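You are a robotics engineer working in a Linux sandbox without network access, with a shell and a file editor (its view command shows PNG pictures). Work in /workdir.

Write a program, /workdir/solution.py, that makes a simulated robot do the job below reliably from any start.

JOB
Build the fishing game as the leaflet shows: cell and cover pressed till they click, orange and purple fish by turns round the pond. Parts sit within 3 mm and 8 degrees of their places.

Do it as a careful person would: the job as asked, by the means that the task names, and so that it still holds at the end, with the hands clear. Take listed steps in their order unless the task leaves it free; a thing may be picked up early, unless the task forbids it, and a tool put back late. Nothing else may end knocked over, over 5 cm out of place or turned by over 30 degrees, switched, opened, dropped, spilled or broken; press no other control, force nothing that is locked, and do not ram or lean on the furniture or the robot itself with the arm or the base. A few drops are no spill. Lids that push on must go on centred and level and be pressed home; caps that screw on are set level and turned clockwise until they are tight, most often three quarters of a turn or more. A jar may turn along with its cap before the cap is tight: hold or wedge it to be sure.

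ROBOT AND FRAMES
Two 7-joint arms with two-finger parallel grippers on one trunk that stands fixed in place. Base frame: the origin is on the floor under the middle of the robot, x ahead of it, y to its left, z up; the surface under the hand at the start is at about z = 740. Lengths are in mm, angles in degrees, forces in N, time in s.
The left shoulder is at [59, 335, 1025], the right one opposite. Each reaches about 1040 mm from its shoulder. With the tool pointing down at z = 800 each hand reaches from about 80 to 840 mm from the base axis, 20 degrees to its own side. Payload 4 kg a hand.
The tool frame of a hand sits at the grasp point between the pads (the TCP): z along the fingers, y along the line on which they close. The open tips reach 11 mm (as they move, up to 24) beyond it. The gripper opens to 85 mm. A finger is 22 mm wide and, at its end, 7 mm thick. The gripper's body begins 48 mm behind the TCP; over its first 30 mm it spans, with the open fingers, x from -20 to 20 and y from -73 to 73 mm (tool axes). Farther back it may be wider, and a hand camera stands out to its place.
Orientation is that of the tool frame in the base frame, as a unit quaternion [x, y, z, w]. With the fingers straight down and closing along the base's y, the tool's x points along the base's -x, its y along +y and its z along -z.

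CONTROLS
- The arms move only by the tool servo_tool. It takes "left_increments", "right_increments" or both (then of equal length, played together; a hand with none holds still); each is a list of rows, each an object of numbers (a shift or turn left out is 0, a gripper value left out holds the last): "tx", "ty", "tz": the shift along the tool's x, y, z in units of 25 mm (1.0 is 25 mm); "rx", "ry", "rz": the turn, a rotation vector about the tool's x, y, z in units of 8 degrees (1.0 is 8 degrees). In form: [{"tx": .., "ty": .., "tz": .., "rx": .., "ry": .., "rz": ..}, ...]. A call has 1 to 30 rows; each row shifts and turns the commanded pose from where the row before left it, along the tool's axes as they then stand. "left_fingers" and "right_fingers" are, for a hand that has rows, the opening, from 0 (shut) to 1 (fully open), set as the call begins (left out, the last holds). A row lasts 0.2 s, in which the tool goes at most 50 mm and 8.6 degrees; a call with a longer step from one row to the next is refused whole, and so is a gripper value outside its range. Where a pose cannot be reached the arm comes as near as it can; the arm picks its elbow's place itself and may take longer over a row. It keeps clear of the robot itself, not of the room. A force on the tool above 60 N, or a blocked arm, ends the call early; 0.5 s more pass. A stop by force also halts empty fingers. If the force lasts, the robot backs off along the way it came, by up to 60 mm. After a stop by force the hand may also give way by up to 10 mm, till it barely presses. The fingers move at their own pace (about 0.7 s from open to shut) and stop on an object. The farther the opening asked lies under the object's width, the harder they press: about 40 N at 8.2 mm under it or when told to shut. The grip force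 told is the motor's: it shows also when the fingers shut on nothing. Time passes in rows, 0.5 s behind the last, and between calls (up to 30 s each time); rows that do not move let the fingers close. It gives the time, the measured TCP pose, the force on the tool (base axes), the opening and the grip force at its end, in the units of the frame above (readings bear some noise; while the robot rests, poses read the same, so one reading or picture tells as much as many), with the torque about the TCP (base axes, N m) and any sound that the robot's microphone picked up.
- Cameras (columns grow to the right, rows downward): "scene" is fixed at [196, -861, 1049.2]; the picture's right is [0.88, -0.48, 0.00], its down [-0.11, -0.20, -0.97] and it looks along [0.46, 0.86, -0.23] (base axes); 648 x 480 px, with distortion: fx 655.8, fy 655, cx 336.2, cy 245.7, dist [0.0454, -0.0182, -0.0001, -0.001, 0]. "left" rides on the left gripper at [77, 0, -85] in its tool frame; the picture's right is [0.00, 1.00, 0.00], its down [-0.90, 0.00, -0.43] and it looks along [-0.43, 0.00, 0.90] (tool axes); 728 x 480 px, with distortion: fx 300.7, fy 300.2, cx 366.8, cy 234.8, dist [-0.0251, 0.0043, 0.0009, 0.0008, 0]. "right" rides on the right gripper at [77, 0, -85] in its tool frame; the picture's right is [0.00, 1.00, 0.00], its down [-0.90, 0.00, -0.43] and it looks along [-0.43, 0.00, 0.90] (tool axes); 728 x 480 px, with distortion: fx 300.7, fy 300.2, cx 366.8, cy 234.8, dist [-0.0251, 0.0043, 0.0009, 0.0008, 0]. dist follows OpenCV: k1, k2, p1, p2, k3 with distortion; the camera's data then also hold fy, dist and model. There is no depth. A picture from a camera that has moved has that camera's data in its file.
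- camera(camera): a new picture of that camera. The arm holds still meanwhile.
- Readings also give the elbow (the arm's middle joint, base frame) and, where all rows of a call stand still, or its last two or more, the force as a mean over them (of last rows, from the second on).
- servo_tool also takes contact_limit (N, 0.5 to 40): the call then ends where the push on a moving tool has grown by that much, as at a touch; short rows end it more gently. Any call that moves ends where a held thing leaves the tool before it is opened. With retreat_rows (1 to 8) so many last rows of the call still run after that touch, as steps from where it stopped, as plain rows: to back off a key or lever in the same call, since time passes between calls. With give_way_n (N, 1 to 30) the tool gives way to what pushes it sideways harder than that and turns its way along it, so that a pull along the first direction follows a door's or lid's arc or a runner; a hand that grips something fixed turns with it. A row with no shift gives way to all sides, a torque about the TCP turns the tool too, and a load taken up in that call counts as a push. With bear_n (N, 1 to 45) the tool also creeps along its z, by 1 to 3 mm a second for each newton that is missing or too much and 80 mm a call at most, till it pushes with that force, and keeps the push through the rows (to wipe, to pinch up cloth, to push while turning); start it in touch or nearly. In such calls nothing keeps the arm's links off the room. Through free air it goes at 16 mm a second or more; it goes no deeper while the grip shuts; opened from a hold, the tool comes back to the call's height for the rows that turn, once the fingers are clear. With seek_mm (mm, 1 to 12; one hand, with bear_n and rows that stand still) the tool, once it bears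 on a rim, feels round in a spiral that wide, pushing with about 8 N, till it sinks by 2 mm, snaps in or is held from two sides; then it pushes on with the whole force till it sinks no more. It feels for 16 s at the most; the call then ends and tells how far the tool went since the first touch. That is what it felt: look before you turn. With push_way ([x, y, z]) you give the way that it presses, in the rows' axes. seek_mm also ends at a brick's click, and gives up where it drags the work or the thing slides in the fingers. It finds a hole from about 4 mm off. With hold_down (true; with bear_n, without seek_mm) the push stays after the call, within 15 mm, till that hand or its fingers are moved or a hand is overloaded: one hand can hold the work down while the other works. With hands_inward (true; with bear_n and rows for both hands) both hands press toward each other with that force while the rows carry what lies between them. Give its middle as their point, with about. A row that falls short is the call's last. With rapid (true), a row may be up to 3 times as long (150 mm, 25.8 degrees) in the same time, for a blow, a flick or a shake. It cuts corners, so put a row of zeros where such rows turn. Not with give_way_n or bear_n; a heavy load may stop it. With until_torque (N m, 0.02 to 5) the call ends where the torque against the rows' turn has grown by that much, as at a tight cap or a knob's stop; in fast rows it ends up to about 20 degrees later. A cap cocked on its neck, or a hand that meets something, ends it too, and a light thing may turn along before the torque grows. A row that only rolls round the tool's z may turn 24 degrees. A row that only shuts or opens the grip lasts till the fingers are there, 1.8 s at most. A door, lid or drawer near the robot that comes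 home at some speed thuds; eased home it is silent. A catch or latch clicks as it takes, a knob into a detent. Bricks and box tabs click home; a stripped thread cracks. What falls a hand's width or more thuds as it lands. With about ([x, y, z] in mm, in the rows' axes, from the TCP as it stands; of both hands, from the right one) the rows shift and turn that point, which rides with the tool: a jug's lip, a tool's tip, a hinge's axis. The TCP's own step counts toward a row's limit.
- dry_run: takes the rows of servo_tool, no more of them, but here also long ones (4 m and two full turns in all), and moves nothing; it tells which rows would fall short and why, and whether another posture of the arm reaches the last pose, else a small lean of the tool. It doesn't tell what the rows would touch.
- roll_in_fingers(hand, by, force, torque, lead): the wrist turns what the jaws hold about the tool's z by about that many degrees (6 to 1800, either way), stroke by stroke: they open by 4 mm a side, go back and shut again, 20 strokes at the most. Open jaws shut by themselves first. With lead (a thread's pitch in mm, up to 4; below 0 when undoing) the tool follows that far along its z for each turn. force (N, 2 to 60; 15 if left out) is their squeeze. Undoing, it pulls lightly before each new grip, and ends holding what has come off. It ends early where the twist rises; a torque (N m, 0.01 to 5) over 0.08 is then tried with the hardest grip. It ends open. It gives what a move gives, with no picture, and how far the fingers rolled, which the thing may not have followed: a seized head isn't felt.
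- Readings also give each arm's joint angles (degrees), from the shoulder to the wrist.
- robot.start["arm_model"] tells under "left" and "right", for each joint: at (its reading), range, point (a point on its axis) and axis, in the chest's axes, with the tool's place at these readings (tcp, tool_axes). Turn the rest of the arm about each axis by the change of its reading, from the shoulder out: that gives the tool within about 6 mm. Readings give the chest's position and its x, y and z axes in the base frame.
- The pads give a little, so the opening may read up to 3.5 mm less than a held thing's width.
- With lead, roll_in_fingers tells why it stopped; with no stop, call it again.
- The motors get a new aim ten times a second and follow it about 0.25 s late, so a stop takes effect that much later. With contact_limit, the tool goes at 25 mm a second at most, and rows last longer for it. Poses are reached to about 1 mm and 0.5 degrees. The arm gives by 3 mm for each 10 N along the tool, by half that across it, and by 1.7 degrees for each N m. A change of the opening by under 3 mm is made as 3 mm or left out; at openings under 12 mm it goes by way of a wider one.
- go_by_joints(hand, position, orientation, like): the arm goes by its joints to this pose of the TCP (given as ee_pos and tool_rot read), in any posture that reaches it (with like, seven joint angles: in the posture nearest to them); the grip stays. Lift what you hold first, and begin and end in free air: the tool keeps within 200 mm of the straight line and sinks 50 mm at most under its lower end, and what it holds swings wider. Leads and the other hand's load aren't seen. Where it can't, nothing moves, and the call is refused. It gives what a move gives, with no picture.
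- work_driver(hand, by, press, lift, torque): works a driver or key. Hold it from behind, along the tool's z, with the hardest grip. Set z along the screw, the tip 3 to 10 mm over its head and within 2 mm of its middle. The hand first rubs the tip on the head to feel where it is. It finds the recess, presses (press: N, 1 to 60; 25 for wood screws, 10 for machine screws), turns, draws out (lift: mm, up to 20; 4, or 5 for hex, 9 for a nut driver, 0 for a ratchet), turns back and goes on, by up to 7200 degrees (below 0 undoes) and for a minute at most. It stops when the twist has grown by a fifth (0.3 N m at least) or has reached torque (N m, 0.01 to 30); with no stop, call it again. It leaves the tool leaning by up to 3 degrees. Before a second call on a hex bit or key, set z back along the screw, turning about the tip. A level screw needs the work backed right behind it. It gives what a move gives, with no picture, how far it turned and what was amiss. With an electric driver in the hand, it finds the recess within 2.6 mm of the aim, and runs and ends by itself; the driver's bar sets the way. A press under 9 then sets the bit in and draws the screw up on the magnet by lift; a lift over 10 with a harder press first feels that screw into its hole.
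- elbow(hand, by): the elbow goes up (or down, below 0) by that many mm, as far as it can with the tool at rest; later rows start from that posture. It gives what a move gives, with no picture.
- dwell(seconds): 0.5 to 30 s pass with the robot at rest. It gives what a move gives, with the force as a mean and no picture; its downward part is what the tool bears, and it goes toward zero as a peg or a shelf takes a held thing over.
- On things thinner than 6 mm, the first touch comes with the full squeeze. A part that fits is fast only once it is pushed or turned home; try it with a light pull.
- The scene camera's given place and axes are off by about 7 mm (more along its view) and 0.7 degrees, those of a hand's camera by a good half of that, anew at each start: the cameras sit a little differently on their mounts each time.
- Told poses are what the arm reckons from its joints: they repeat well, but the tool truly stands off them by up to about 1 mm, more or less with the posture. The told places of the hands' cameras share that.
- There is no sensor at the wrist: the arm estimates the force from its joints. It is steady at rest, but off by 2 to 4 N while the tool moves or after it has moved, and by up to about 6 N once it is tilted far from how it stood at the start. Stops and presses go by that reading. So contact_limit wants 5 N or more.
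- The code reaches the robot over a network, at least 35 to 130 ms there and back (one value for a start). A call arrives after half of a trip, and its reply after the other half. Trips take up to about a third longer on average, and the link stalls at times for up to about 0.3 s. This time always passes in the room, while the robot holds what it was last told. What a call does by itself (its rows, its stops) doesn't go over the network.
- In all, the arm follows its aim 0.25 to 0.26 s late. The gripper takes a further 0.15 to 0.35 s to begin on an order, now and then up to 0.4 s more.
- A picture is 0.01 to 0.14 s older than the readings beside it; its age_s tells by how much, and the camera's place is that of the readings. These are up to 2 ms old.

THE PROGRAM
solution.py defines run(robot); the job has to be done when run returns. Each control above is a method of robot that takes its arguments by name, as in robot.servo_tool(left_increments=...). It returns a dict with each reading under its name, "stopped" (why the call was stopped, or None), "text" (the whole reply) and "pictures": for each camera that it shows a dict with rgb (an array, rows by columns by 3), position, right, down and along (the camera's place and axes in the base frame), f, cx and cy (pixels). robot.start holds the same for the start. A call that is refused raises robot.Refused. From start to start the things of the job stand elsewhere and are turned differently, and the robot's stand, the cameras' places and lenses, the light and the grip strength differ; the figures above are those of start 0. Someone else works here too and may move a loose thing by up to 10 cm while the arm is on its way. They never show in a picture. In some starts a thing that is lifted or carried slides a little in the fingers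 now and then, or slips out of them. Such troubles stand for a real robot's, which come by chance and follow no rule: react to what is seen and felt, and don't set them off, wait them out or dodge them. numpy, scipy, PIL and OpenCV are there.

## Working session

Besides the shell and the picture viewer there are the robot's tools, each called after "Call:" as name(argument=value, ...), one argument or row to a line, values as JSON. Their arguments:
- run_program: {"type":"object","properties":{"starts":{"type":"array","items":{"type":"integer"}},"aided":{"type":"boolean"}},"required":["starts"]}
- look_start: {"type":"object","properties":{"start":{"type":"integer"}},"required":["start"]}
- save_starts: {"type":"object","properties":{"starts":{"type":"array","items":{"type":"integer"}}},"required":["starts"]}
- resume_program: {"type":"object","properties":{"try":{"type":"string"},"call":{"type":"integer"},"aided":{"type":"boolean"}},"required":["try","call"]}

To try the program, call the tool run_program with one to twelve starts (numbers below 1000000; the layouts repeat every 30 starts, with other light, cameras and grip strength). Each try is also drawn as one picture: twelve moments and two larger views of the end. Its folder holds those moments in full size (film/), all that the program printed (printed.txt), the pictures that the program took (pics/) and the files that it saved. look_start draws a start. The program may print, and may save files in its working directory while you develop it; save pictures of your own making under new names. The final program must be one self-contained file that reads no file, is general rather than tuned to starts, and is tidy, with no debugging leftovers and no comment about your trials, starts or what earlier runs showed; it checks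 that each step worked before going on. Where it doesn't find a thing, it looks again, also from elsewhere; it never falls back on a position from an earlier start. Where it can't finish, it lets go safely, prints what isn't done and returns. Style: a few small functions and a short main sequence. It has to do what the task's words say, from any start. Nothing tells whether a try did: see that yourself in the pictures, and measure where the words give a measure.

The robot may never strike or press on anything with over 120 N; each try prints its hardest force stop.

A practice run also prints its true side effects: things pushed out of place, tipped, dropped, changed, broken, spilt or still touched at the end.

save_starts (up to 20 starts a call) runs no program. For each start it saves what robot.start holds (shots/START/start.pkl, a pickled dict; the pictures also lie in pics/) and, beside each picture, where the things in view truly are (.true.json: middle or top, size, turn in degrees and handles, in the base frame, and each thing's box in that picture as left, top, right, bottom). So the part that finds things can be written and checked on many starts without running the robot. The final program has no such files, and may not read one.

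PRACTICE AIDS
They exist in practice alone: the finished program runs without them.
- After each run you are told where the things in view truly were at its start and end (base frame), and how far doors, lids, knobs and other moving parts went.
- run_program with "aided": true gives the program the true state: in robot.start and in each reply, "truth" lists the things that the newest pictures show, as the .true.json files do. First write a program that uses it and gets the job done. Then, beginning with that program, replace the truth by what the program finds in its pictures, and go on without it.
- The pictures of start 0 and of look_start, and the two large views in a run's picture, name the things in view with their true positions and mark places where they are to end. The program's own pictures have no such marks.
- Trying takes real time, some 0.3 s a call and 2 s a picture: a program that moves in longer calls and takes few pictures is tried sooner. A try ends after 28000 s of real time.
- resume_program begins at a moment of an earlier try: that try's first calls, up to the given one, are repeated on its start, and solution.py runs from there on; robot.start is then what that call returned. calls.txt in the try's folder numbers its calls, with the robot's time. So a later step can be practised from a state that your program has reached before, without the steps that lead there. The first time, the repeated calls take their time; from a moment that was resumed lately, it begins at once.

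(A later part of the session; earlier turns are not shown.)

View /workdir/v/m.png

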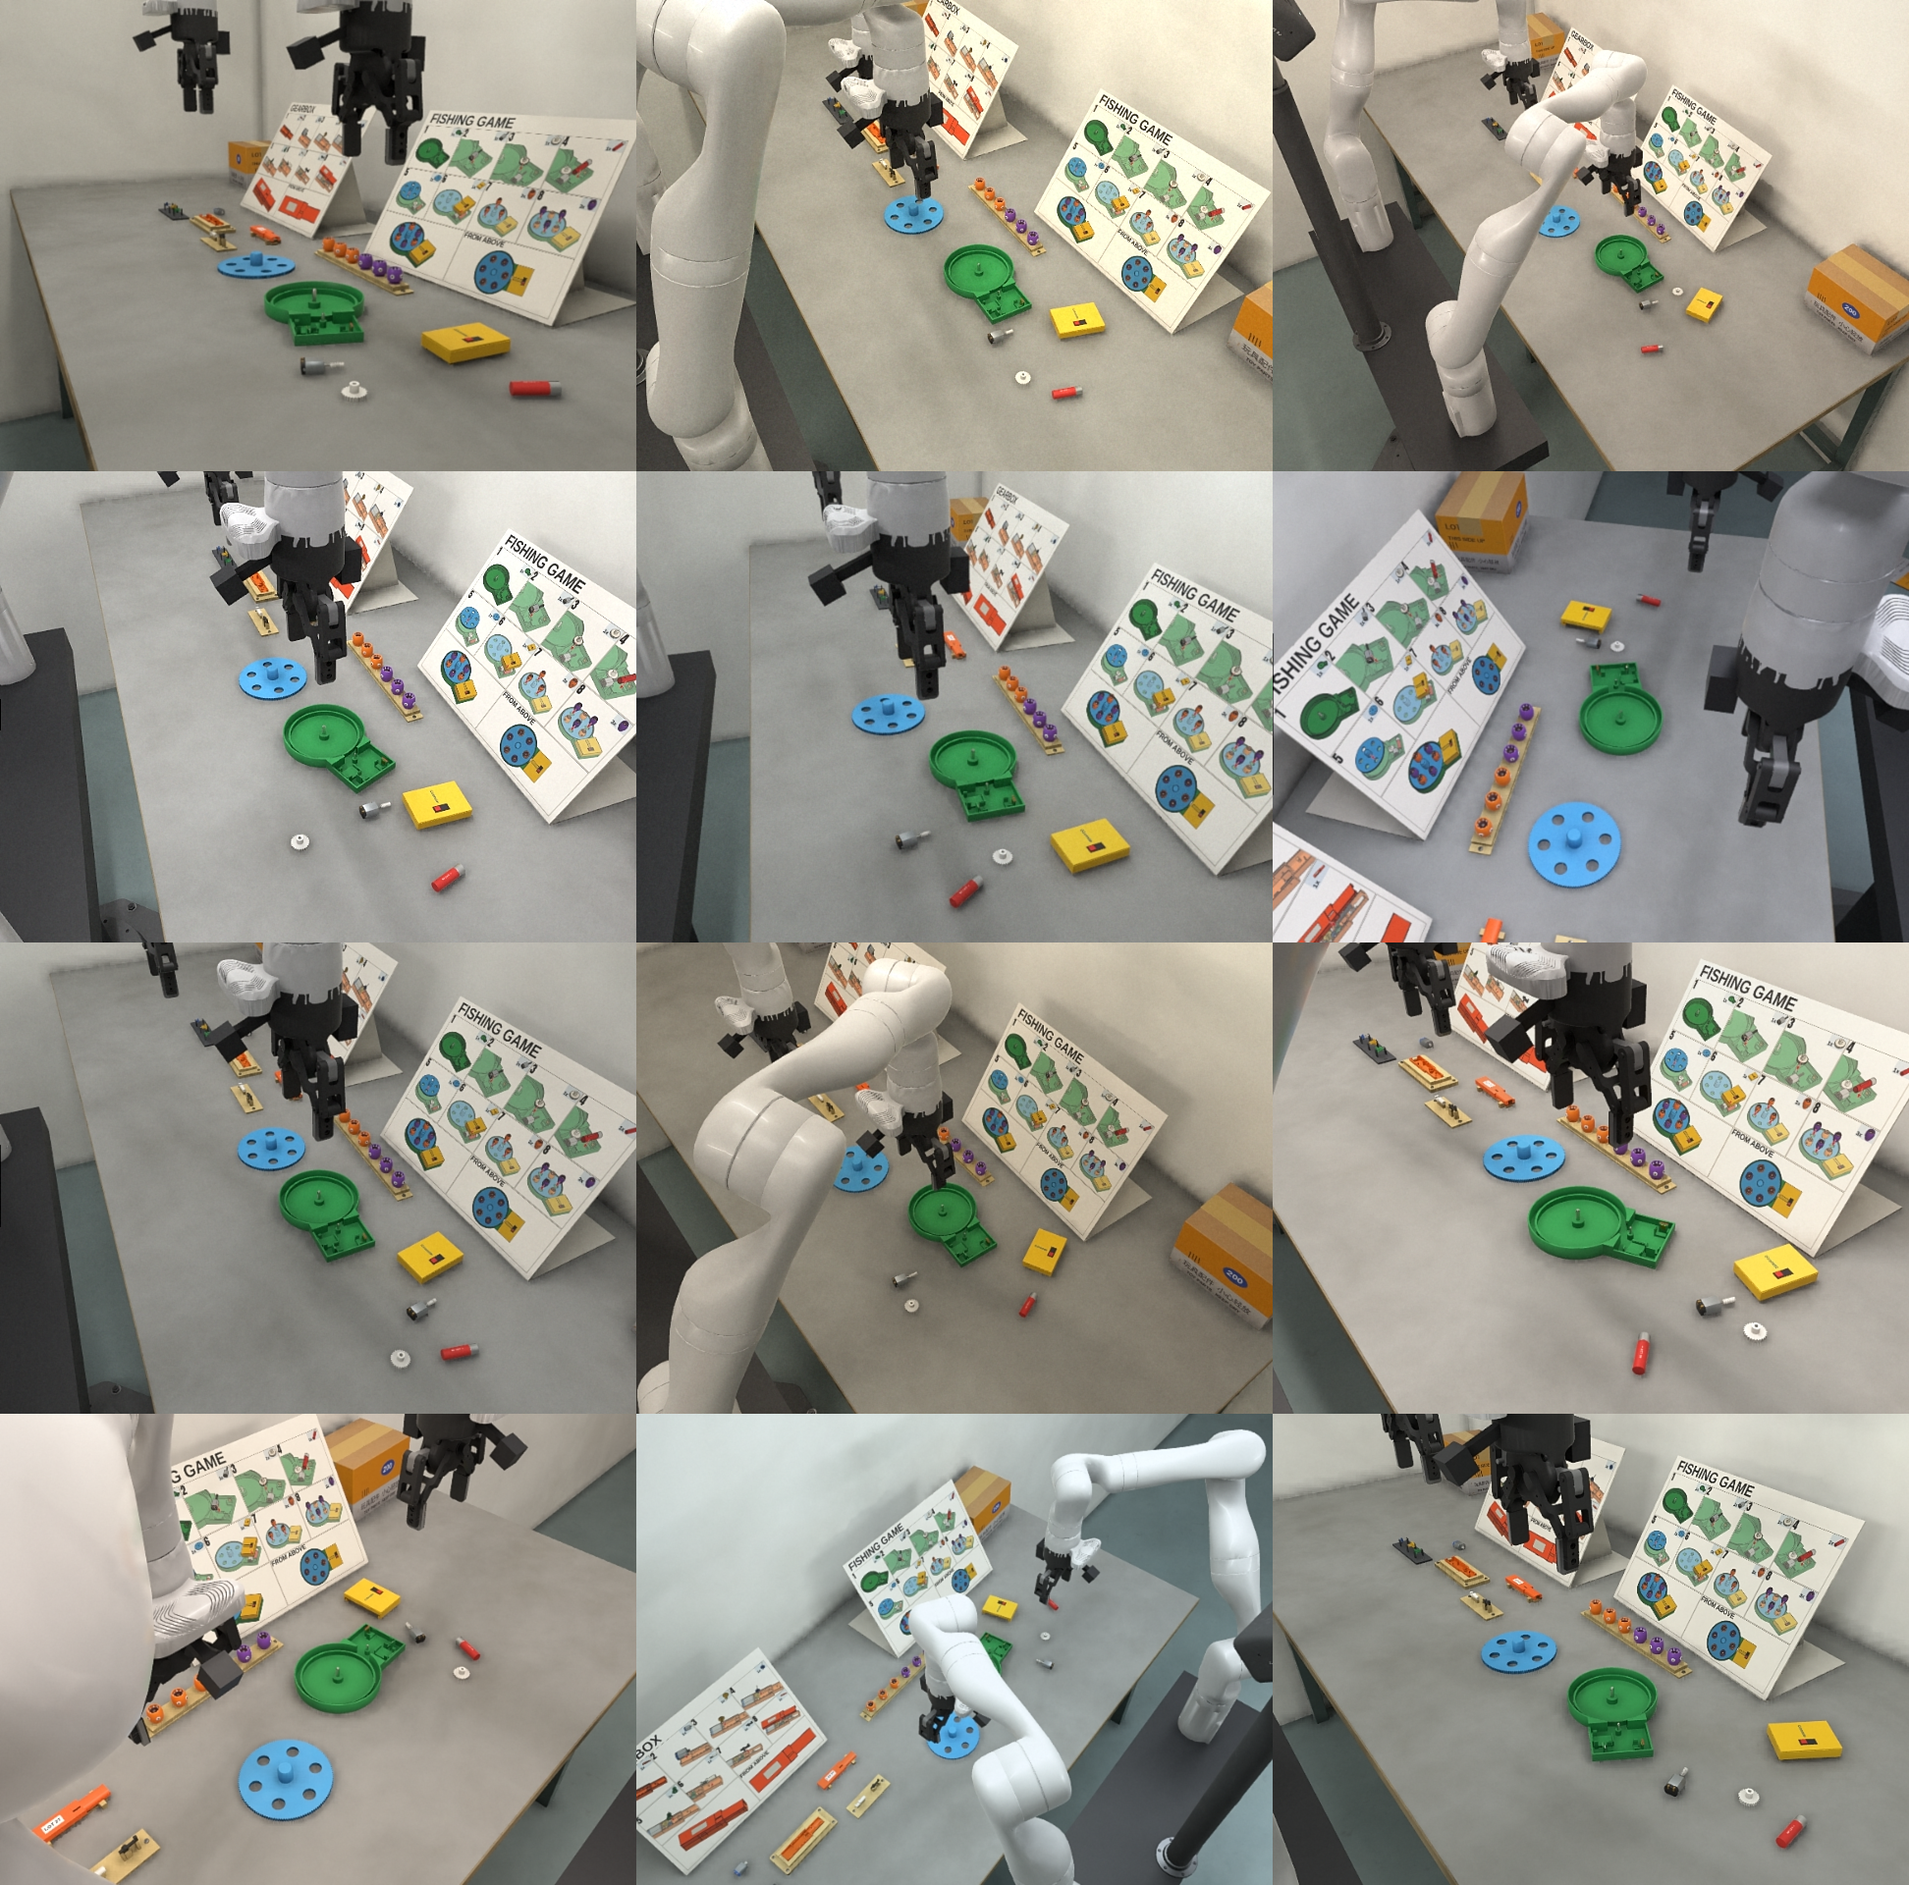

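View /workdir/v/m2.png

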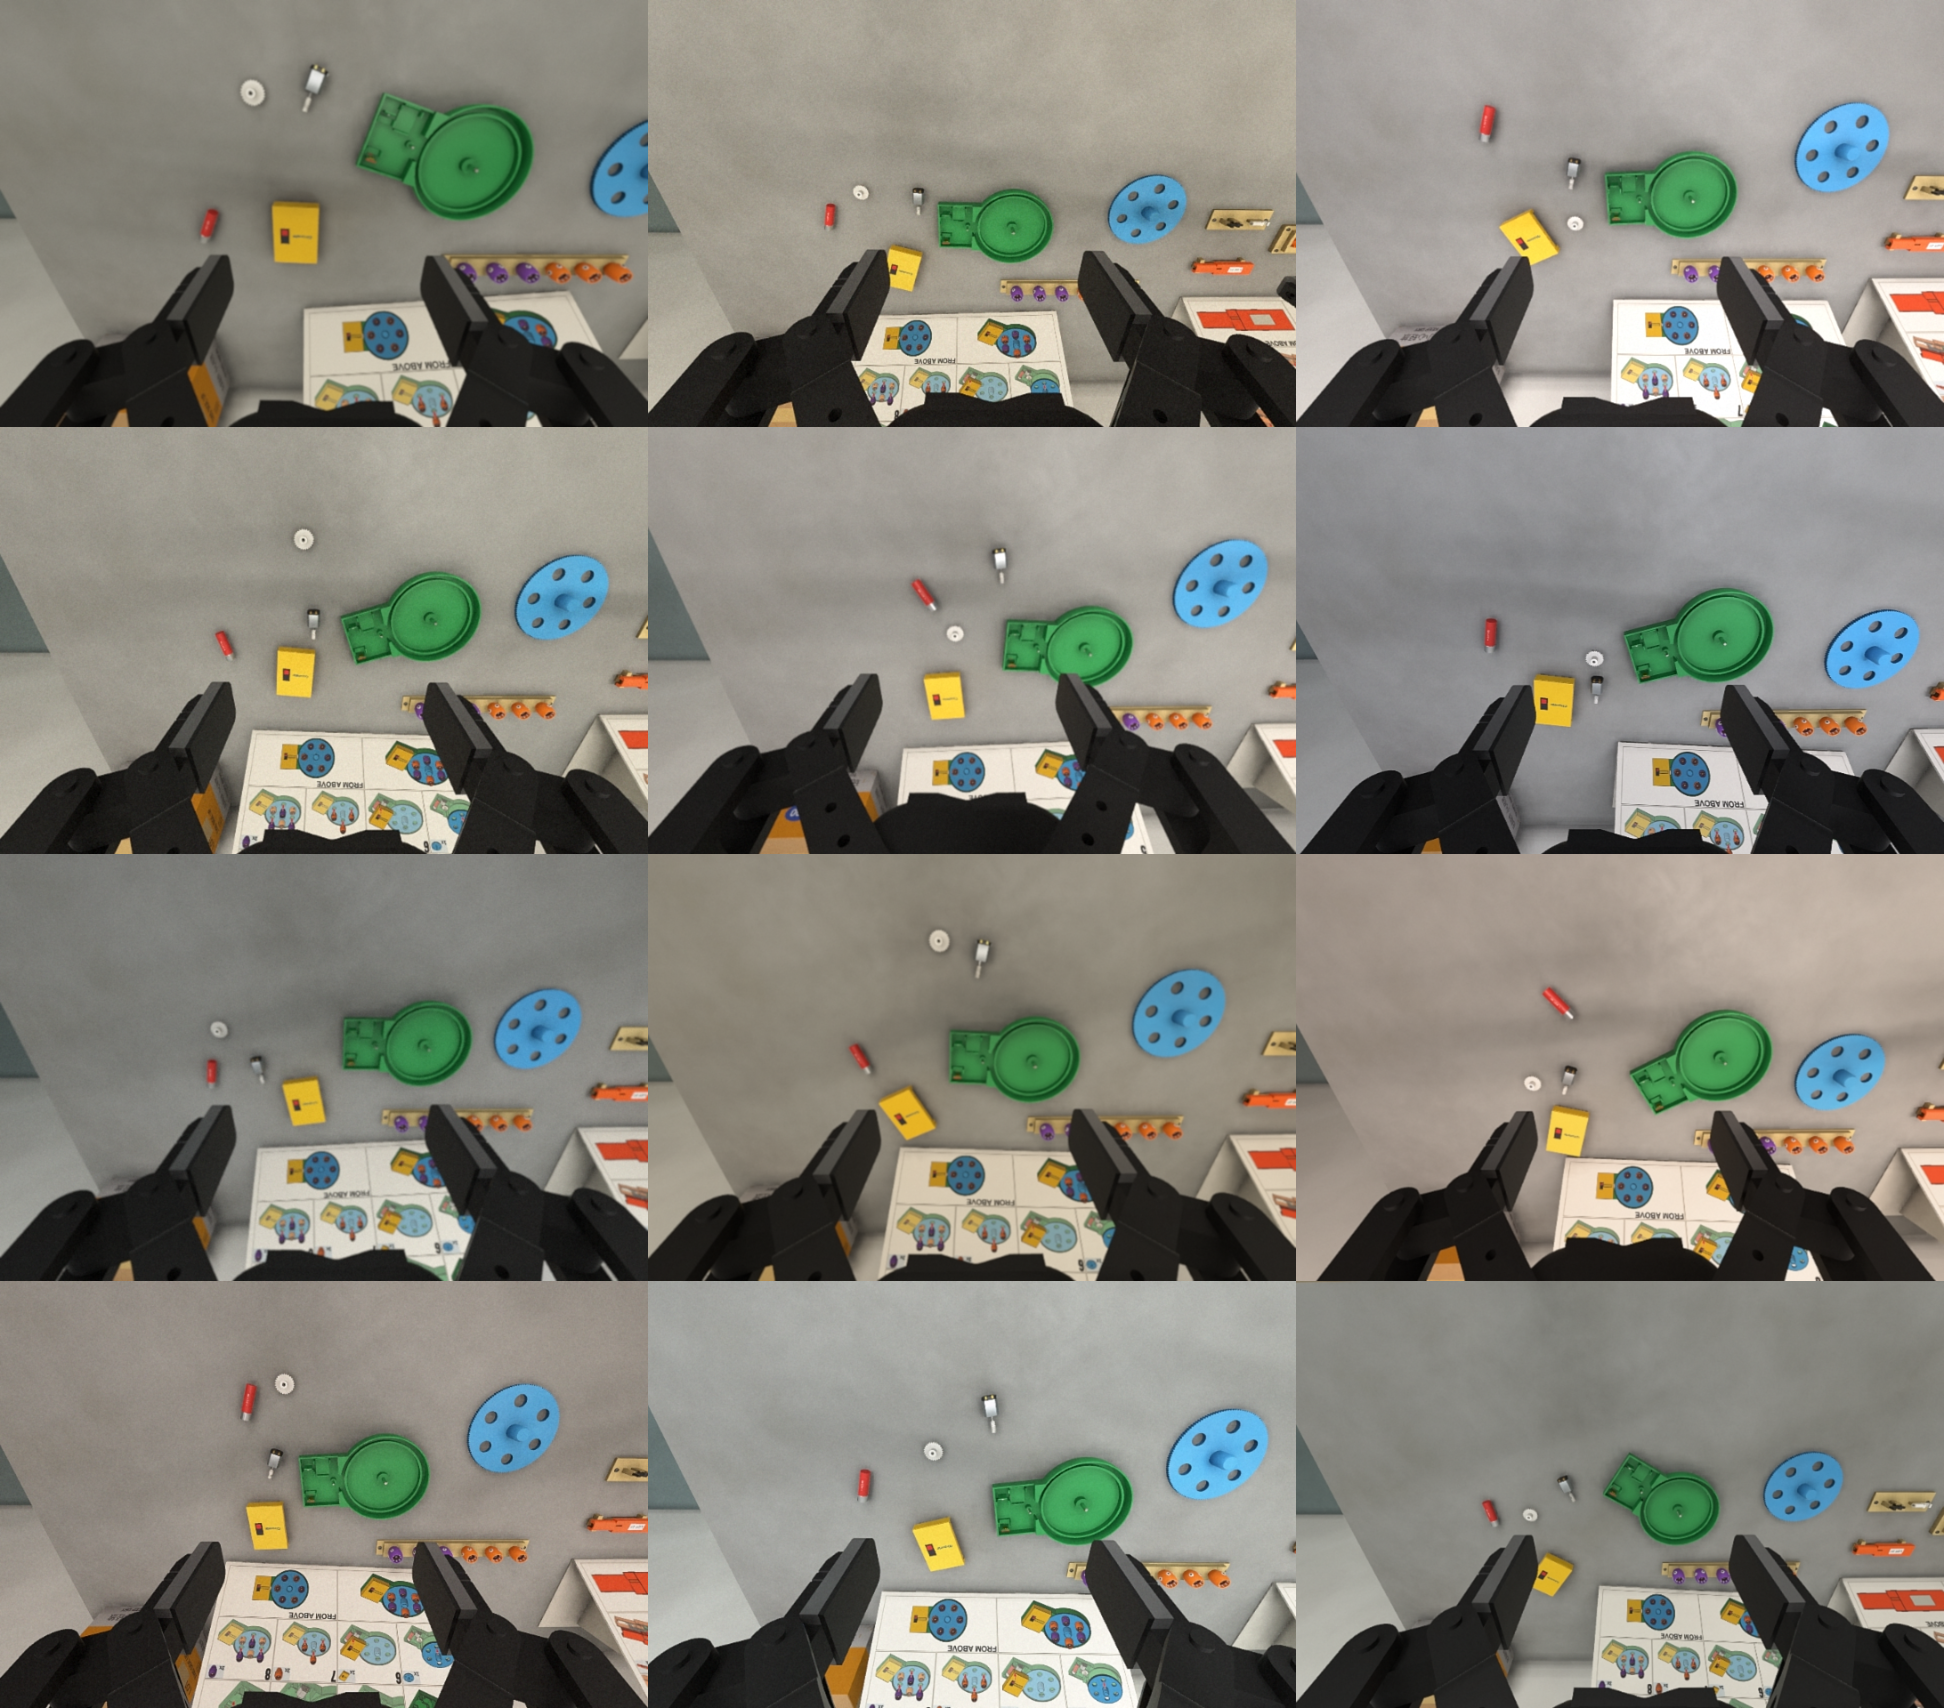

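```bash
cd /workdir; python3 -c "
import json,pickle
import numpy as np
for i in range(30):
    T={}
    for c in ['scene','left','right']:
        for x in json.load(open(f'shots/{i}/pics/000_{c}.true.json'))['things']:
            T[x['name']+(str(x['centre'][1]) if 'fish' in x['name'] and 'leaf' not in x['name'] else '')]=x
    s=''
    for n in ['game tub','game motor','drive gear','red cell','motor cover','pond disc','fishing game leaflet']:
        if n in T: s+='%s(%d,%d,%d|%d) '%(n.split()[-1],*T[n]['centre'],T[n]['yaw'])
    print(i,s, [k for k in T if 'fish' in k and 'leaf' not in k] if i%10==0 else len([k for k in T if 'fish' in k and 'leaf' not in k]))
"
```

```text
0 tub(569,-133,755|-108) motor(494,-293,748|-22) gear(497,-359,747|-84) cell(666,-439,747|-115) cover(673,-319,750|-92) disc(582,128,754|-90) leaflet(896,-96,873|-85)  ['orange fish140.0', 'purple fish8.0', 'orange fish96.0', 'purple fish-36.0', 'orange fish52.0', 'purple fish-80.0']
1 tub(589,-126,755|-91) motor(542,-259,748|-5) gear(526,-356,747|-91) cell(574,-420,747|-107) cover(680,-301,750|-107) disc(559,140,754|-72)  6
2 tub(591,-124,755|-87) motor(553,-275,748|-12) gear(640,-278,747|-97) cell(480,-392,747|-112) cover(664,-354,750|-64) disc(516,126,754|-80)  6
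3 tub(570,-117,755|-72) motor(572,-268,748|-1) gear(447,-279,747|-93) cell(611,-410,747|-76) cover(658,-299,750|-96) disc(531,107,754|-93)  6
4 tub(588,-124,755|-92) motor(459,-237,748|8) gear(564,-303,747|-87) cell(502,-345,747|-58) cover(681,-323,750|-85) disc(487,91,754|-91)  6
5 tub(582,-134,755|-74) motor(668,-285,748|-5) gear(611,-286,747|-117) cell(572,-433,747|-105) cover(686,-353,750|-98) disc(601,130,754|-103)  6
6 tub(584,-86,755|-90) motor(630,-325,748|8) gear(559,-381,747|-66) cell(637,-407,747|-102) cover(689,-251,750|-81) disc(562,124,754|-106)  6
7 tub(601,-143,755|-93) motor(452,-196,748|-11) gear(429,-251,747|-72) cell(599,-383,747|-69) cover(699,-318,750|-64) disc(531,99,754|-99) leaflet(886,-138,873|-92)  6
8 tub(587,-117,755|-61) motor(612,-321,748|-20) gear(618,-378,747|-86) cell(492,-321,747|-49) cover(709,-330,750|-104) disc(604,102,754|-96)  6
9 tub(591,-142,755|-87) motor(567,-285,748|-20) gear(450,-261,747|-89) cell(475,-314,747|-107) cover(678,-302,750|-88) disc(514,78,754|-57)  6
10 tub(598,-141,755|-83) motor(465,-251,748|10) gear(516,-330,747|-65) cell(570,-436,747|-105) cover(672,-329,750|-75) disc(522,68,754|-66)  ['orange fish140.0', 'purple fish8.0', 'orange fish96.0', 'purple fish-36.0', 'orange fish52.0', 'purple fish-80.0']
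11 tub(572,-116,755|-122) motor(547,-284,748|20) gear(600,-358,747|-56) cell(596,-429,747|-82) cover(738,-338,750|-124) disc(548,125,754|-76)  6
12 tub(600,-121,755|-88) motor(577,-287,748|-10) gear(469,-321,747|-106) cell(651,-415,747|-50) cover(668,-307,750|-102) disc(595,116,754|-114)  6
13 tub(576,-116,755|-98) motor(541,-283,748|8) gear(468,-268,747|-112) cell(621,-437,747|-82) cover(673,-304,750|-74) disc(530,124,754|-108)  6
14 tub(592,-116,755|-95) motor(514,-273,748|26) gear(444,-318,747|-71) cell(675,-413,747|-107) cover(735,-333,750|-80) disc(589,88,754|-75)  6
15 tub(592,-119,755|-84) motor(546,-285,748|3) gear(487,-270,747|-74) cell(469,-344,747|-118) cover(682,-318,750|-59) disc(584,111,754|-103)  6
16 tub(586,-116,755|-91) motor(566,-283,748|9) gear(470,-305,747|-55) cell(462,-373,747|-66) cover(658,-295,750|-70) disc(576,114,754|-79)  6
17 tub(572,-103,755|-86) motor(618,-251,748|20) gear(543,-382,747|-102) cell(692,-425,747|-69) cover(690,-357,750|-87) disc(503,109,754|-101)  6
18 tub(591,-125,755|-105) motor(629,-304,748|9) gear(524,-323,747|-80) cell(661,-432,747|-94) cover(653,-372,750|-95) disc(580,110,754|-90)  6
19 tub(598,-118,755|-100) motor(567,-293,748|-11) gear(459,-201,747|-95) cell(499,-325,747|-70) cover(676,-353,750|-124) disc(546,107,754|-107)  6
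20 tub(576,-115,755|-74) motor(573,-276,748|-36) gear(421,-307,747|-87) cell(498,-373,747|-74) cover(699,-327,750|-83) disc(509,123,754|-119)  ['orange fish140.0', 'purple fish8.0', 'orange fish96.0', 'purple fish-36.0', 'orange fish52.0', 'purple fish-80.0']
21 tub(568,-113,755|-104) motor(483,-279,748|5) gear(520,-342,747|-59) cell(538,-410,747|-119) cover(698,-294,750|-120) disc(506,116,754|-78)  6
22 tub(613,-112,755|-93) motor(586,-277,748|1) gear(445,-279,747|-108) cell(618,-438,747|-117) cover(693,-292,750|-65) disc(608,112,754|-83)  6
23 tub(588,-112,755|-84) motor(527,-287,748|-3) gear(585,-361,747|-95) cell(603,-432,747|-77) cover(668,-330,750|-103) disc(547,113,754|-84)  6
24 tub(573,-121,755|-105) motor(584,-285,748|-11) gear(447,-228,747|-54) cell(453,-295,747|-122) cover(647,-358,750|-87) disc(627,94,754|-93)  6
25 tub(619,-129,755|-87) motor(502,-238,748|8) gear(495,-349,747|-116) cell(640,-404,747|-120) cover(707,-323,750|-84) disc(573,77,754|-73)  6
26 tub(585,-112,755|-74) motor(520,-273,748|1) gear(445,-266,747|-111) cell(525,-403,747|-68) cover(674,-313,750|-76) disc(595,136,754|-73)  6
27 tub(566,-114,755|-93) motor(700,-160,748|-26) gear(456,-263,747|-73) cell(687,-400,747|-85) cover(681,-288,750|-85) disc(486,102,754|-115)  6
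28 tub(564,-133,755|-107) motor(489,-288,748|-9) gear(577,-328,747|-61) cell(480,-381,747|-68) cover(672,-301,750|-87) disc(539,92,754|-102)  6
29 tub(590,-131,755|-84) motor(569,-287,748|20) gear(623,-363,747|-120) cell(456,-364,747|-77) cover(706,-311,750|-69) disc(549,70,754|-80)  6
```

```bash
mkdir -p /workdir/dev; cd /workdir; cat > dev/lib0.py <<'EOF'
import numpy as np, cv2, pickle, json
from scipy.spatial.transform import Rotation as Rot

def down(yaw=0.0, pitch=0.0):
    """Tool axes: fingers down, turned by yaw about z, leaning forward by pitch."""
    return (Rot.from_euler('z', yaw, degrees=True) * Rot.from_euler('y', 180 - pitch, degrees=True)).as_matrix()

class Arm:
    def __init__(s, robot, side):
        s.robot, s.side = robot, side
        s.take(robot.start)
    def take(s, r):
        s.r = r
        s.p = np.array(r[s.side + '_ee_pos'], float)
        s.R = Rot.from_quat(r[s.side + '_tool_rot']).as_matrix()
        s.F = np.array(r[s.side + '_force'], float)
        s.gap = r[s.side + '_finger_gap']
        return r
    def rows(s, p, R, step=40., turn=7., n=None):
        rv = Rot.from_matrix(s.R.T @ R).as_rotvec()
        d = np.asarray(p, float) - s.p
        n = n or int(max(1, np.ceil(np.linalg.norm(d) / step), np.ceil(np.degrees(np.linalg.norm(rv)) / turn)))
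        out = []
        for i in range(n):
            Ri = s.R @ Rot.from_rotvec(rv * i / n).as_matrix()
            t = Ri.T @ d / n / 25
            w = np.degrees(rv) / n / 8
            out.append(dict(zip(('tx', 'ty', 'tz', 'rx', 'ry', 'rz'), map(float, (*t, *w)))))
        return out
    def servo(s, rows, gap=None, **kw):
        a = {s.side + '_increments': rows}
        if gap is not None: a[s.side + '_fingers'] = float(np.clip(gap / 85., 0, 1))
        return s.take(s.robot.servo_tool(**a, **kw))
    def go(s, p, R=None, gap=None, step=40., turn=7., **kw):
        R = s.R if R is None else R
        rows = s.rows(p, R, step, turn)
        for i in range(0, len(rows), 30):
            r = s.servo(rows[i:i + 30], gap, **kw)
            if r['stopped']: print('STOP', r['stopped']); break
        return r
    def pic(s):
        return s.robot.camera(camera=s.side)
    def view(s, target, dist, yaw=0., pitch=0., gap=None):
        R = down(yaw, pitch)
        al = R @ np.array([-0.4292, 0, 0.9032])
        cam = np.asarray(target, float) - dist * al
        s.go(cam - R @ np.array([77, 0, -85.]), R, gap)
        return s.pic()
EOF
cat dev/lib0.py > solution.py; cat >> solution.py <<'EOF'

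def run(robot):
    R = Arm(robot, 'right'); L = Arm(robot, 'left')
    r = L.go([450, 380, 1050], down())
    print(r['text']); print(r.keys(), r['pictures'].keys())
    R.take(r)
    R.go([560, -200, 1000], down(0, 30))
    out = []
    def keep(r, name):
        print(name, r['text'][:400] if not out else '', R.p, list(r['pictures']))
        p = r['pictures']['right']
        out.append((name, p, R.p, R.R))
    keep(R.view([860, -96, 880], 300, 5, 35), 'leaflet')
    for z, x in [(945, 895), (865, 855)]:
        for y in [-230, -140, -50, 40]:
            keep(R.view([x - 0.087 * (y + 96), y, z - 25], 155, 5, 35), f'leaf{z}_{y}')
    keep(R.view([830, -180, 790], 175, 5, 25), 'leaf_low1')
    keep(R.view([820, -20, 790], 175, 5, 25), 'leaf_low2')
    R.go([600, -200, 900], down())
    keep(R.view([555, -195, 750], 150, -18, 0), 'box')
    keep(R.view([555, -195, 750], 165, -18, -25), 'box_top')
    keep(R.view([555, -195, 750], 150, 72, 0), 'box90')
    keep(R.view([555, -195, 750], 150, -108, 0), 'box-90')
    keep(R.view([580, -105, 750], 180, 0, -20), 'pond')
    keep(R.view([495, -320, 750], 145, 0, 0), 'motor')
    keep(R.view([495, -320, 750], 145, 70, 10), 'motor90')
    keep(R.view([670, -380, 750], 160, 0, 0), 'cover')
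    keep(R.view([730, -36, 760], 150, 0, 0), 'fish')
    keep(R.view([582, 100, 760], 170, 0, 0), 'disc')
    pickle.dump(out, open('explore.pkl', 'wb'))
EOF
```

```text
(no output)
```

Call:
run_program(
  starts=[0],
  aided=true,
)

```text
start 0: the program ran to its end; ended at 61 s after 45 calls; force stops 0; side effects: none; picture: runs/003_start0/film.png
truly, at the start (base frame, mm): game tub middle [569.0, -133.0, 755.0], turned -108.0 degrees; game motor middle [494.0, -293.0, 748.0], turned -22.0 degrees; drive gear middle [497.0, -359.0, 747.0], turned -84.0 degrees; pond disc middle [582.0, 128.0, 754.0], turned -90.0 degrees; orange fish middle [730.0, 140.0, 759.0], turned -140.0 degrees; purple fish middle [730.0, 8.0, 759.0], turned -115.0 degrees; orange fish middle [730.0, 96.0, 759.0], turned -90.0 degrees; purple fish middle [730.0, -36.0, 759.0], turned -65.0 degrees; orange fish middle [730.0, 52.0, 759.0], turned -40.0 degrees; purple fish middle [730.0, -80.0, 759.0], turned -15.0 degrees; red cell middle [666.0, -439.0, 747.0], turned -115.0 degrees; motor cover middle [673.0, -319.0, 750.0], turned -92.0 degrees; black lever middle [575.0, 289.0, 763.0], turned -90.0 degrees; white plunger middle [575.0, 340.0, 757.0], turned 90.0 degrees; labelled cover middle [675.0, 315.0, 754.0], turned -90.0 degrees; fishing game leaflet middle [896.0, -96.0, 873.0], turned -85.0 degrees
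truly, at the end (base frame, mm): game tub middle [569.0, -133.0, 755.0], turned -108.0 degrees; game motor middle [494.0, -293.0, 748.0], turned -22.0 degrees; drive gear middle [497.0, -359.0, 747.0], turned -84.0 degrees; pond disc middle [582.0, 128.0, 754.0], turned -90.0 degrees; orange fish middle [730.0, 140.0, 759.0], turned -140.0 degrees; purple fish middle [730.0, 8.0, 759.0], turned -115.0 degrees; orange fish middle [730.0, 96.0, 759.0], turned -90.0 degrees; purple fish middle [730.0, -36.0, 759.0], turned -65.0 degrees; orange fish middle [730.0, 52.0, 759.0], turned -40.0 degrees; purple fish middle [730.0, -80.0, 759.0], turned -15.0 degrees; red cell middle [666.0, -439.0, 747.0], turned -115.0 degrees; motor cover middle [673.0, -319.0, 750.0], turned -92.0 degrees; black lever middle [575.0, 289.0, 763.0], turned -90.0 degrees; labelled cover middle [675.0, 315.0, 754.0], turned -90.0 degrees; white plunger middle [575.0, 340.0, 757.0], turned 90.0 degrees; open housing middle [615.0, 480.0, 754.0], turned -90.0 degrees
time: 2.6
left_ee_pos: [450.7, 378.8, 1049.7]
left_tool_rot: [-0.002, 1.0, -0.001, 0.0]
left_force: [0.4, -0.1, 1.6]
left_wrist_torque: [0.05, 0.15, 0.08]
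left_finger_gap: 85.2
left_finger_force: 0.1
left_joint angles: [-40.2, 17.0, -43.7, 90.9, 11.9, 77.0, 174.9]
left_elbow: [145.9, 411.9, 1429.2]
right_ee_pos: [562.8, -276.7, 980.3]
right_tool_rot: [0.0, 1.0, 0.0, 0.0]
right_force: [-0.1, -0.4, -0.3]
right_wrist_torque: [0.07, -0.04, 0.03]
right_finger_gap: 85.2
right_finger_force: 0.1
right_joint angles: [-26.5, 44.5, -64.9, 77.7, 39.8, 82.1, 143.2]
right_elbow: [316.1, -468.0, 1329.0]
left joints allow a turn about the tool's z of: [0.0, -360.0]
chest position: [0.0, 0.1, 1024.7]
chest axes: [[1.0, 0.0, 0.0], [0.0, 1.0, 0.0], [0.0, 0.0, 1.0]]
dict_keys(['stopped', 'text', 'time', 'left_ee_pos', 'left_tool_rot', 'left_force', 'left_wrist_torque', 'left_finger_gap', 'left_finger_force', 'left_joint angles', 'left_elbow', 'right_ee_pos', 'right_tool_rot', 'right_force', 'right_wrist_torque', 'right_finger_gap', 'right_finger_force', 'right_joint angles', 'right_elbow', "left joints allow a turn about the tool's z of", 'chest position', 'chest axes', 'truth', 'pictures']) dict_keys([])
leaflet taken [ 710.9 -109.3 1003.4] ['right']
leaf945_-230  [ 884.2 -230.9  970.6] ['right']
leaf945_-140  [ 876.6 -143.4  970.7] ['right']
leaf945_-50  [868.4 -50.3 971.7] ['right']
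leaf945_40  [858.8  27.8 969.9] ['right']
leaf865_-230  [ 842.6 -232.5  891. ] ['right']
leaf865_-140  [ 837.9 -142.6  891. ] ['right']
leaf865_-50  [827.  -51.9 891.2] ['right']
leaf865_40  [821.1  36.  891.1] ['right']
leaf_low1  [ 801.6 -179.8  856.7] ['right']
leaf_low2  [790.7 -24.4 856.9] ['right']
box  [ 567.8 -200.8  801. ] ['right']
box_top  [ 585.7 -204.3  805.7] ['right']
box90  [ 561.  -185.   801.1] ['right']
box-90  [ 551.6 -207.   801.1] ['right']
pond  [ 606.7 -105.3  822.7] ['right']
motor  [ 509.6 -319.4  796.2] ['right']
motor90  [ 499.1 -315.   797.6] ['right']
cover  [ 678. -381.  809.] ['right']
fish  [736.8 -54.1 811.1] ['right']
disc  [586.3  99.6 828.7] ['right']
```

```bash
cd /workdir; ls runs/003_start0 runs/003_start0/pics runs/003_start0/film; head -20 runs/003_start0/calls.txt | cut -c1-250; python3 -c "
import pickle,cv2,numpy as np
o=pickle.load(open('runs/003_start0/explore.pkl','rb'))
for n,p,_,_ in o:
    cv2.imwrite(f'v/e_{n}.png',cv2.resize(p['rgb'][:,:,::-1],None,fx=2,fy=2,interpolation=cv2.INTER_CUBIC)[::-1,::-1])
"
```

```text
runs/003_start0:
calls.txt
explore.pkl
film
film.png
pics
printed.txt
solution.py

runs/003_start0/film:
00_0s.png
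01_7s.png
02_13s.png
03_19s.png
04_25s.png
05_30s.png
06_37s.png
07_43s.png
08_49s.png
09_55s.png
10_61s.png
11_61s.png

runs/003_start0/pics:
000_left.json
000_left.png
000_right.json
000_right.png
000_scene.json
000_scene.png
005_right.json
005_right.png
007_right.json
007_right.png
009_right.json
009_right.png
012_right.json
012_right.png
014_right.json
014_right.png
016_right.json
016_right.png
019_right.json
019_right.png
021_right.json
021_right.png
023_right.json
023_right.png
026_right.json
026_right.png
028_right.json
028_right.png
032_right.json
032_right.png
034_right.json
034_right.png
037_right.json
037_right.png
040_right.json
040_right.png
042_right.json
042_right.png
045_right.json
045_right.png
047_right.json
047_right.png
050_right.json
050_right.png
052_right.json
052_right.png
055_right.json
055_right.png
1 2.6 s servo_tool
2 4.2 s servo_tool
3 6.6 s servo_tool
4 6.8 s camera
5 8.6 s servo_tool
6 8.8 s camera
7 10.8 s servo_tool
8 10.9 s camera
9 12.9 s servo_tool
10 13.1 s camera
11 14.5 s servo_tool
12 14.7 s camera
13 17.2 s servo_tool
14 17.4 s camera
15 18.8 s servo_tool
16 18.9 s camera
17 20.3 s servo_tool
18 20.5 s camera
19 21.8 s servo_tool
20 22.0 s camera
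```

View /workdir/v/e_leaflet.png

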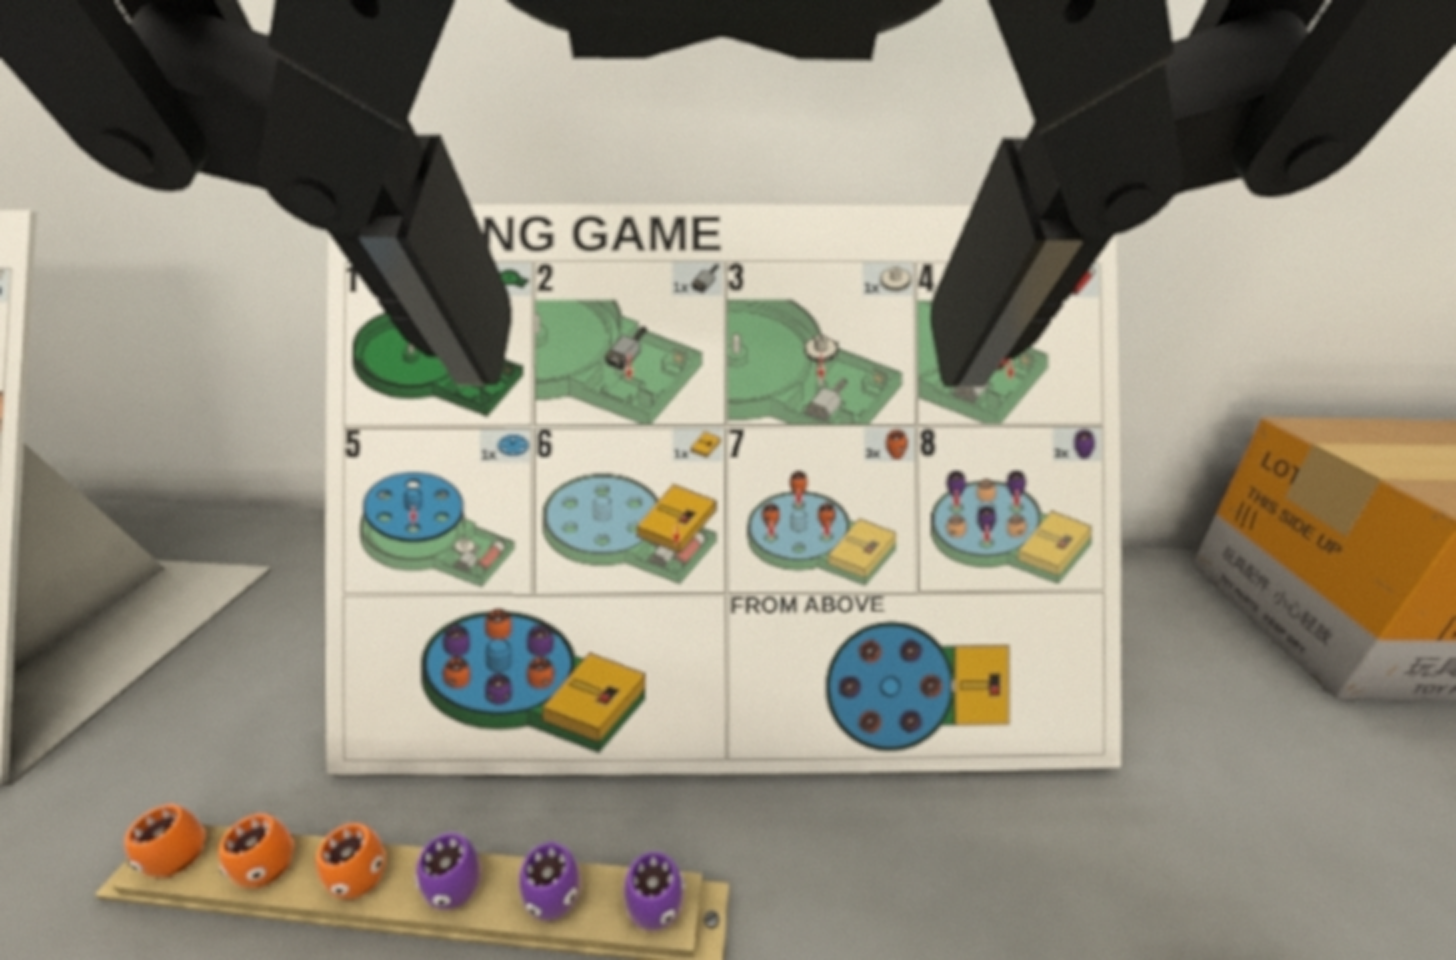

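```bash
cd /workdir; python3 -c "
import cv2,numpy as np
def L(n): return cv2.imread(f'v/e_{n}.png')[330:900,380:1080]
cv2.imwrite('v/a.png',np.vstack([np.hstack([L(f'leaf{z}_{y}') for y in ys]) for z,ys in [(945,[40,-50]),(945,[-140,-230])]]))
cv2.imwrite('v/b.png',np.vstack([np.hstack([L(f'leaf{z}_{y}') for y in ys]) for z,ys in [(865,[40,-50]),(865,[-140,-230])]]))
"
```

```text
(no output)
```

View /workdir/v/a.png

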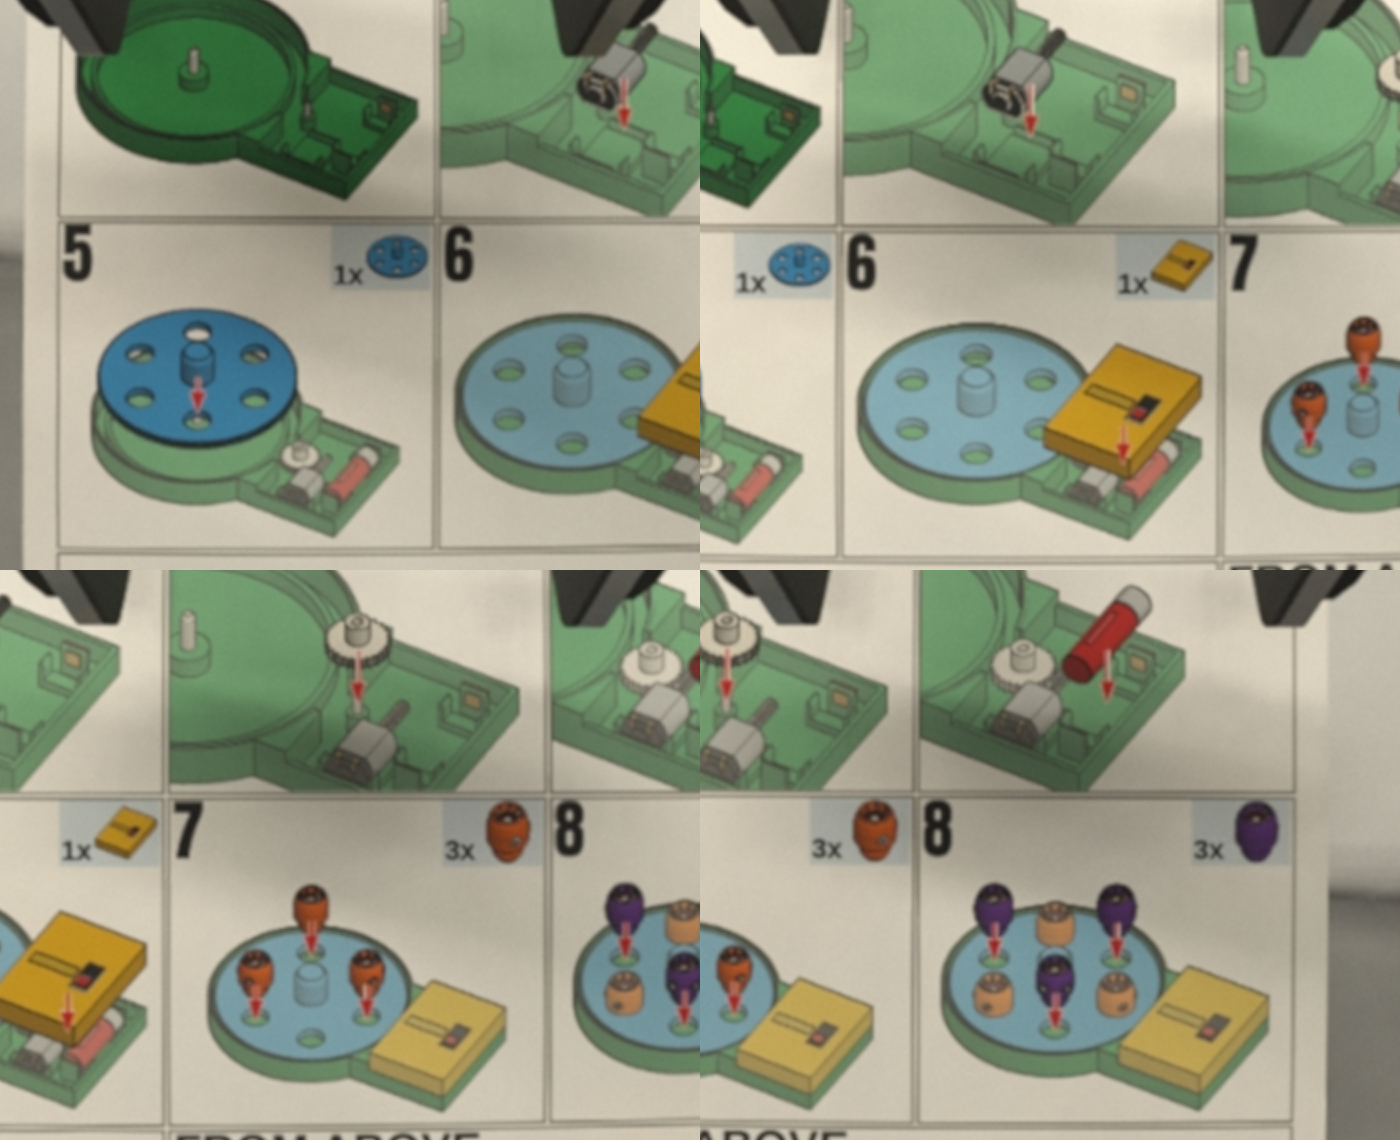

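View /workdir/v/b.png

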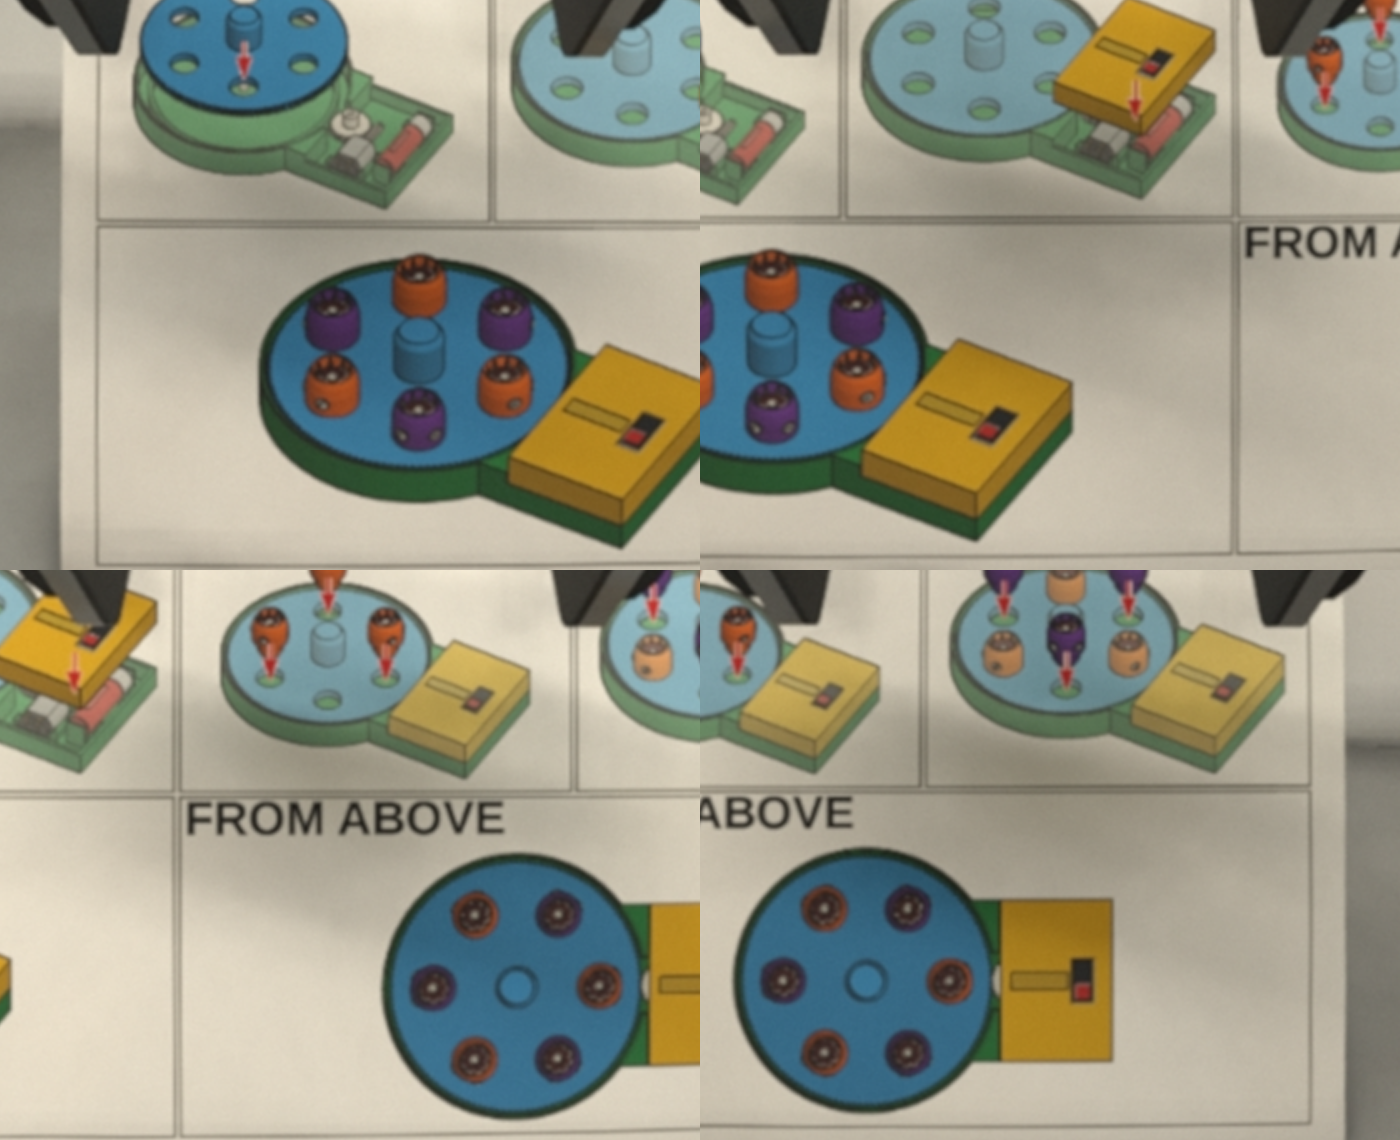

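```bash
cd /workdir; python3 -c "
import cv2,numpy as np
def L(n): return cv2.resize(cv2.imread(f'v/e_{n}.png')[250:730,430:1030],None,fx=1.4,fy=1.4,interpolation=cv2.INTER_CUBIC)
cv2.imwrite('v/a.png',np.vstack([np.hstack([L(n) for n in ns]) for ns in [('box','box_top'),('box90','box-90')]]))
def L(n): return cv2.imread(f'v/e_{n}.png')[200:760,350:1100]
cv2.imwrite('v/b.png',np.vstack([np.hstack([L(n) for n in ns]) for ns in [('motor','motor90'),('cover','fish'),('pond','disc')]]))
"
```

```text
(no output)
```

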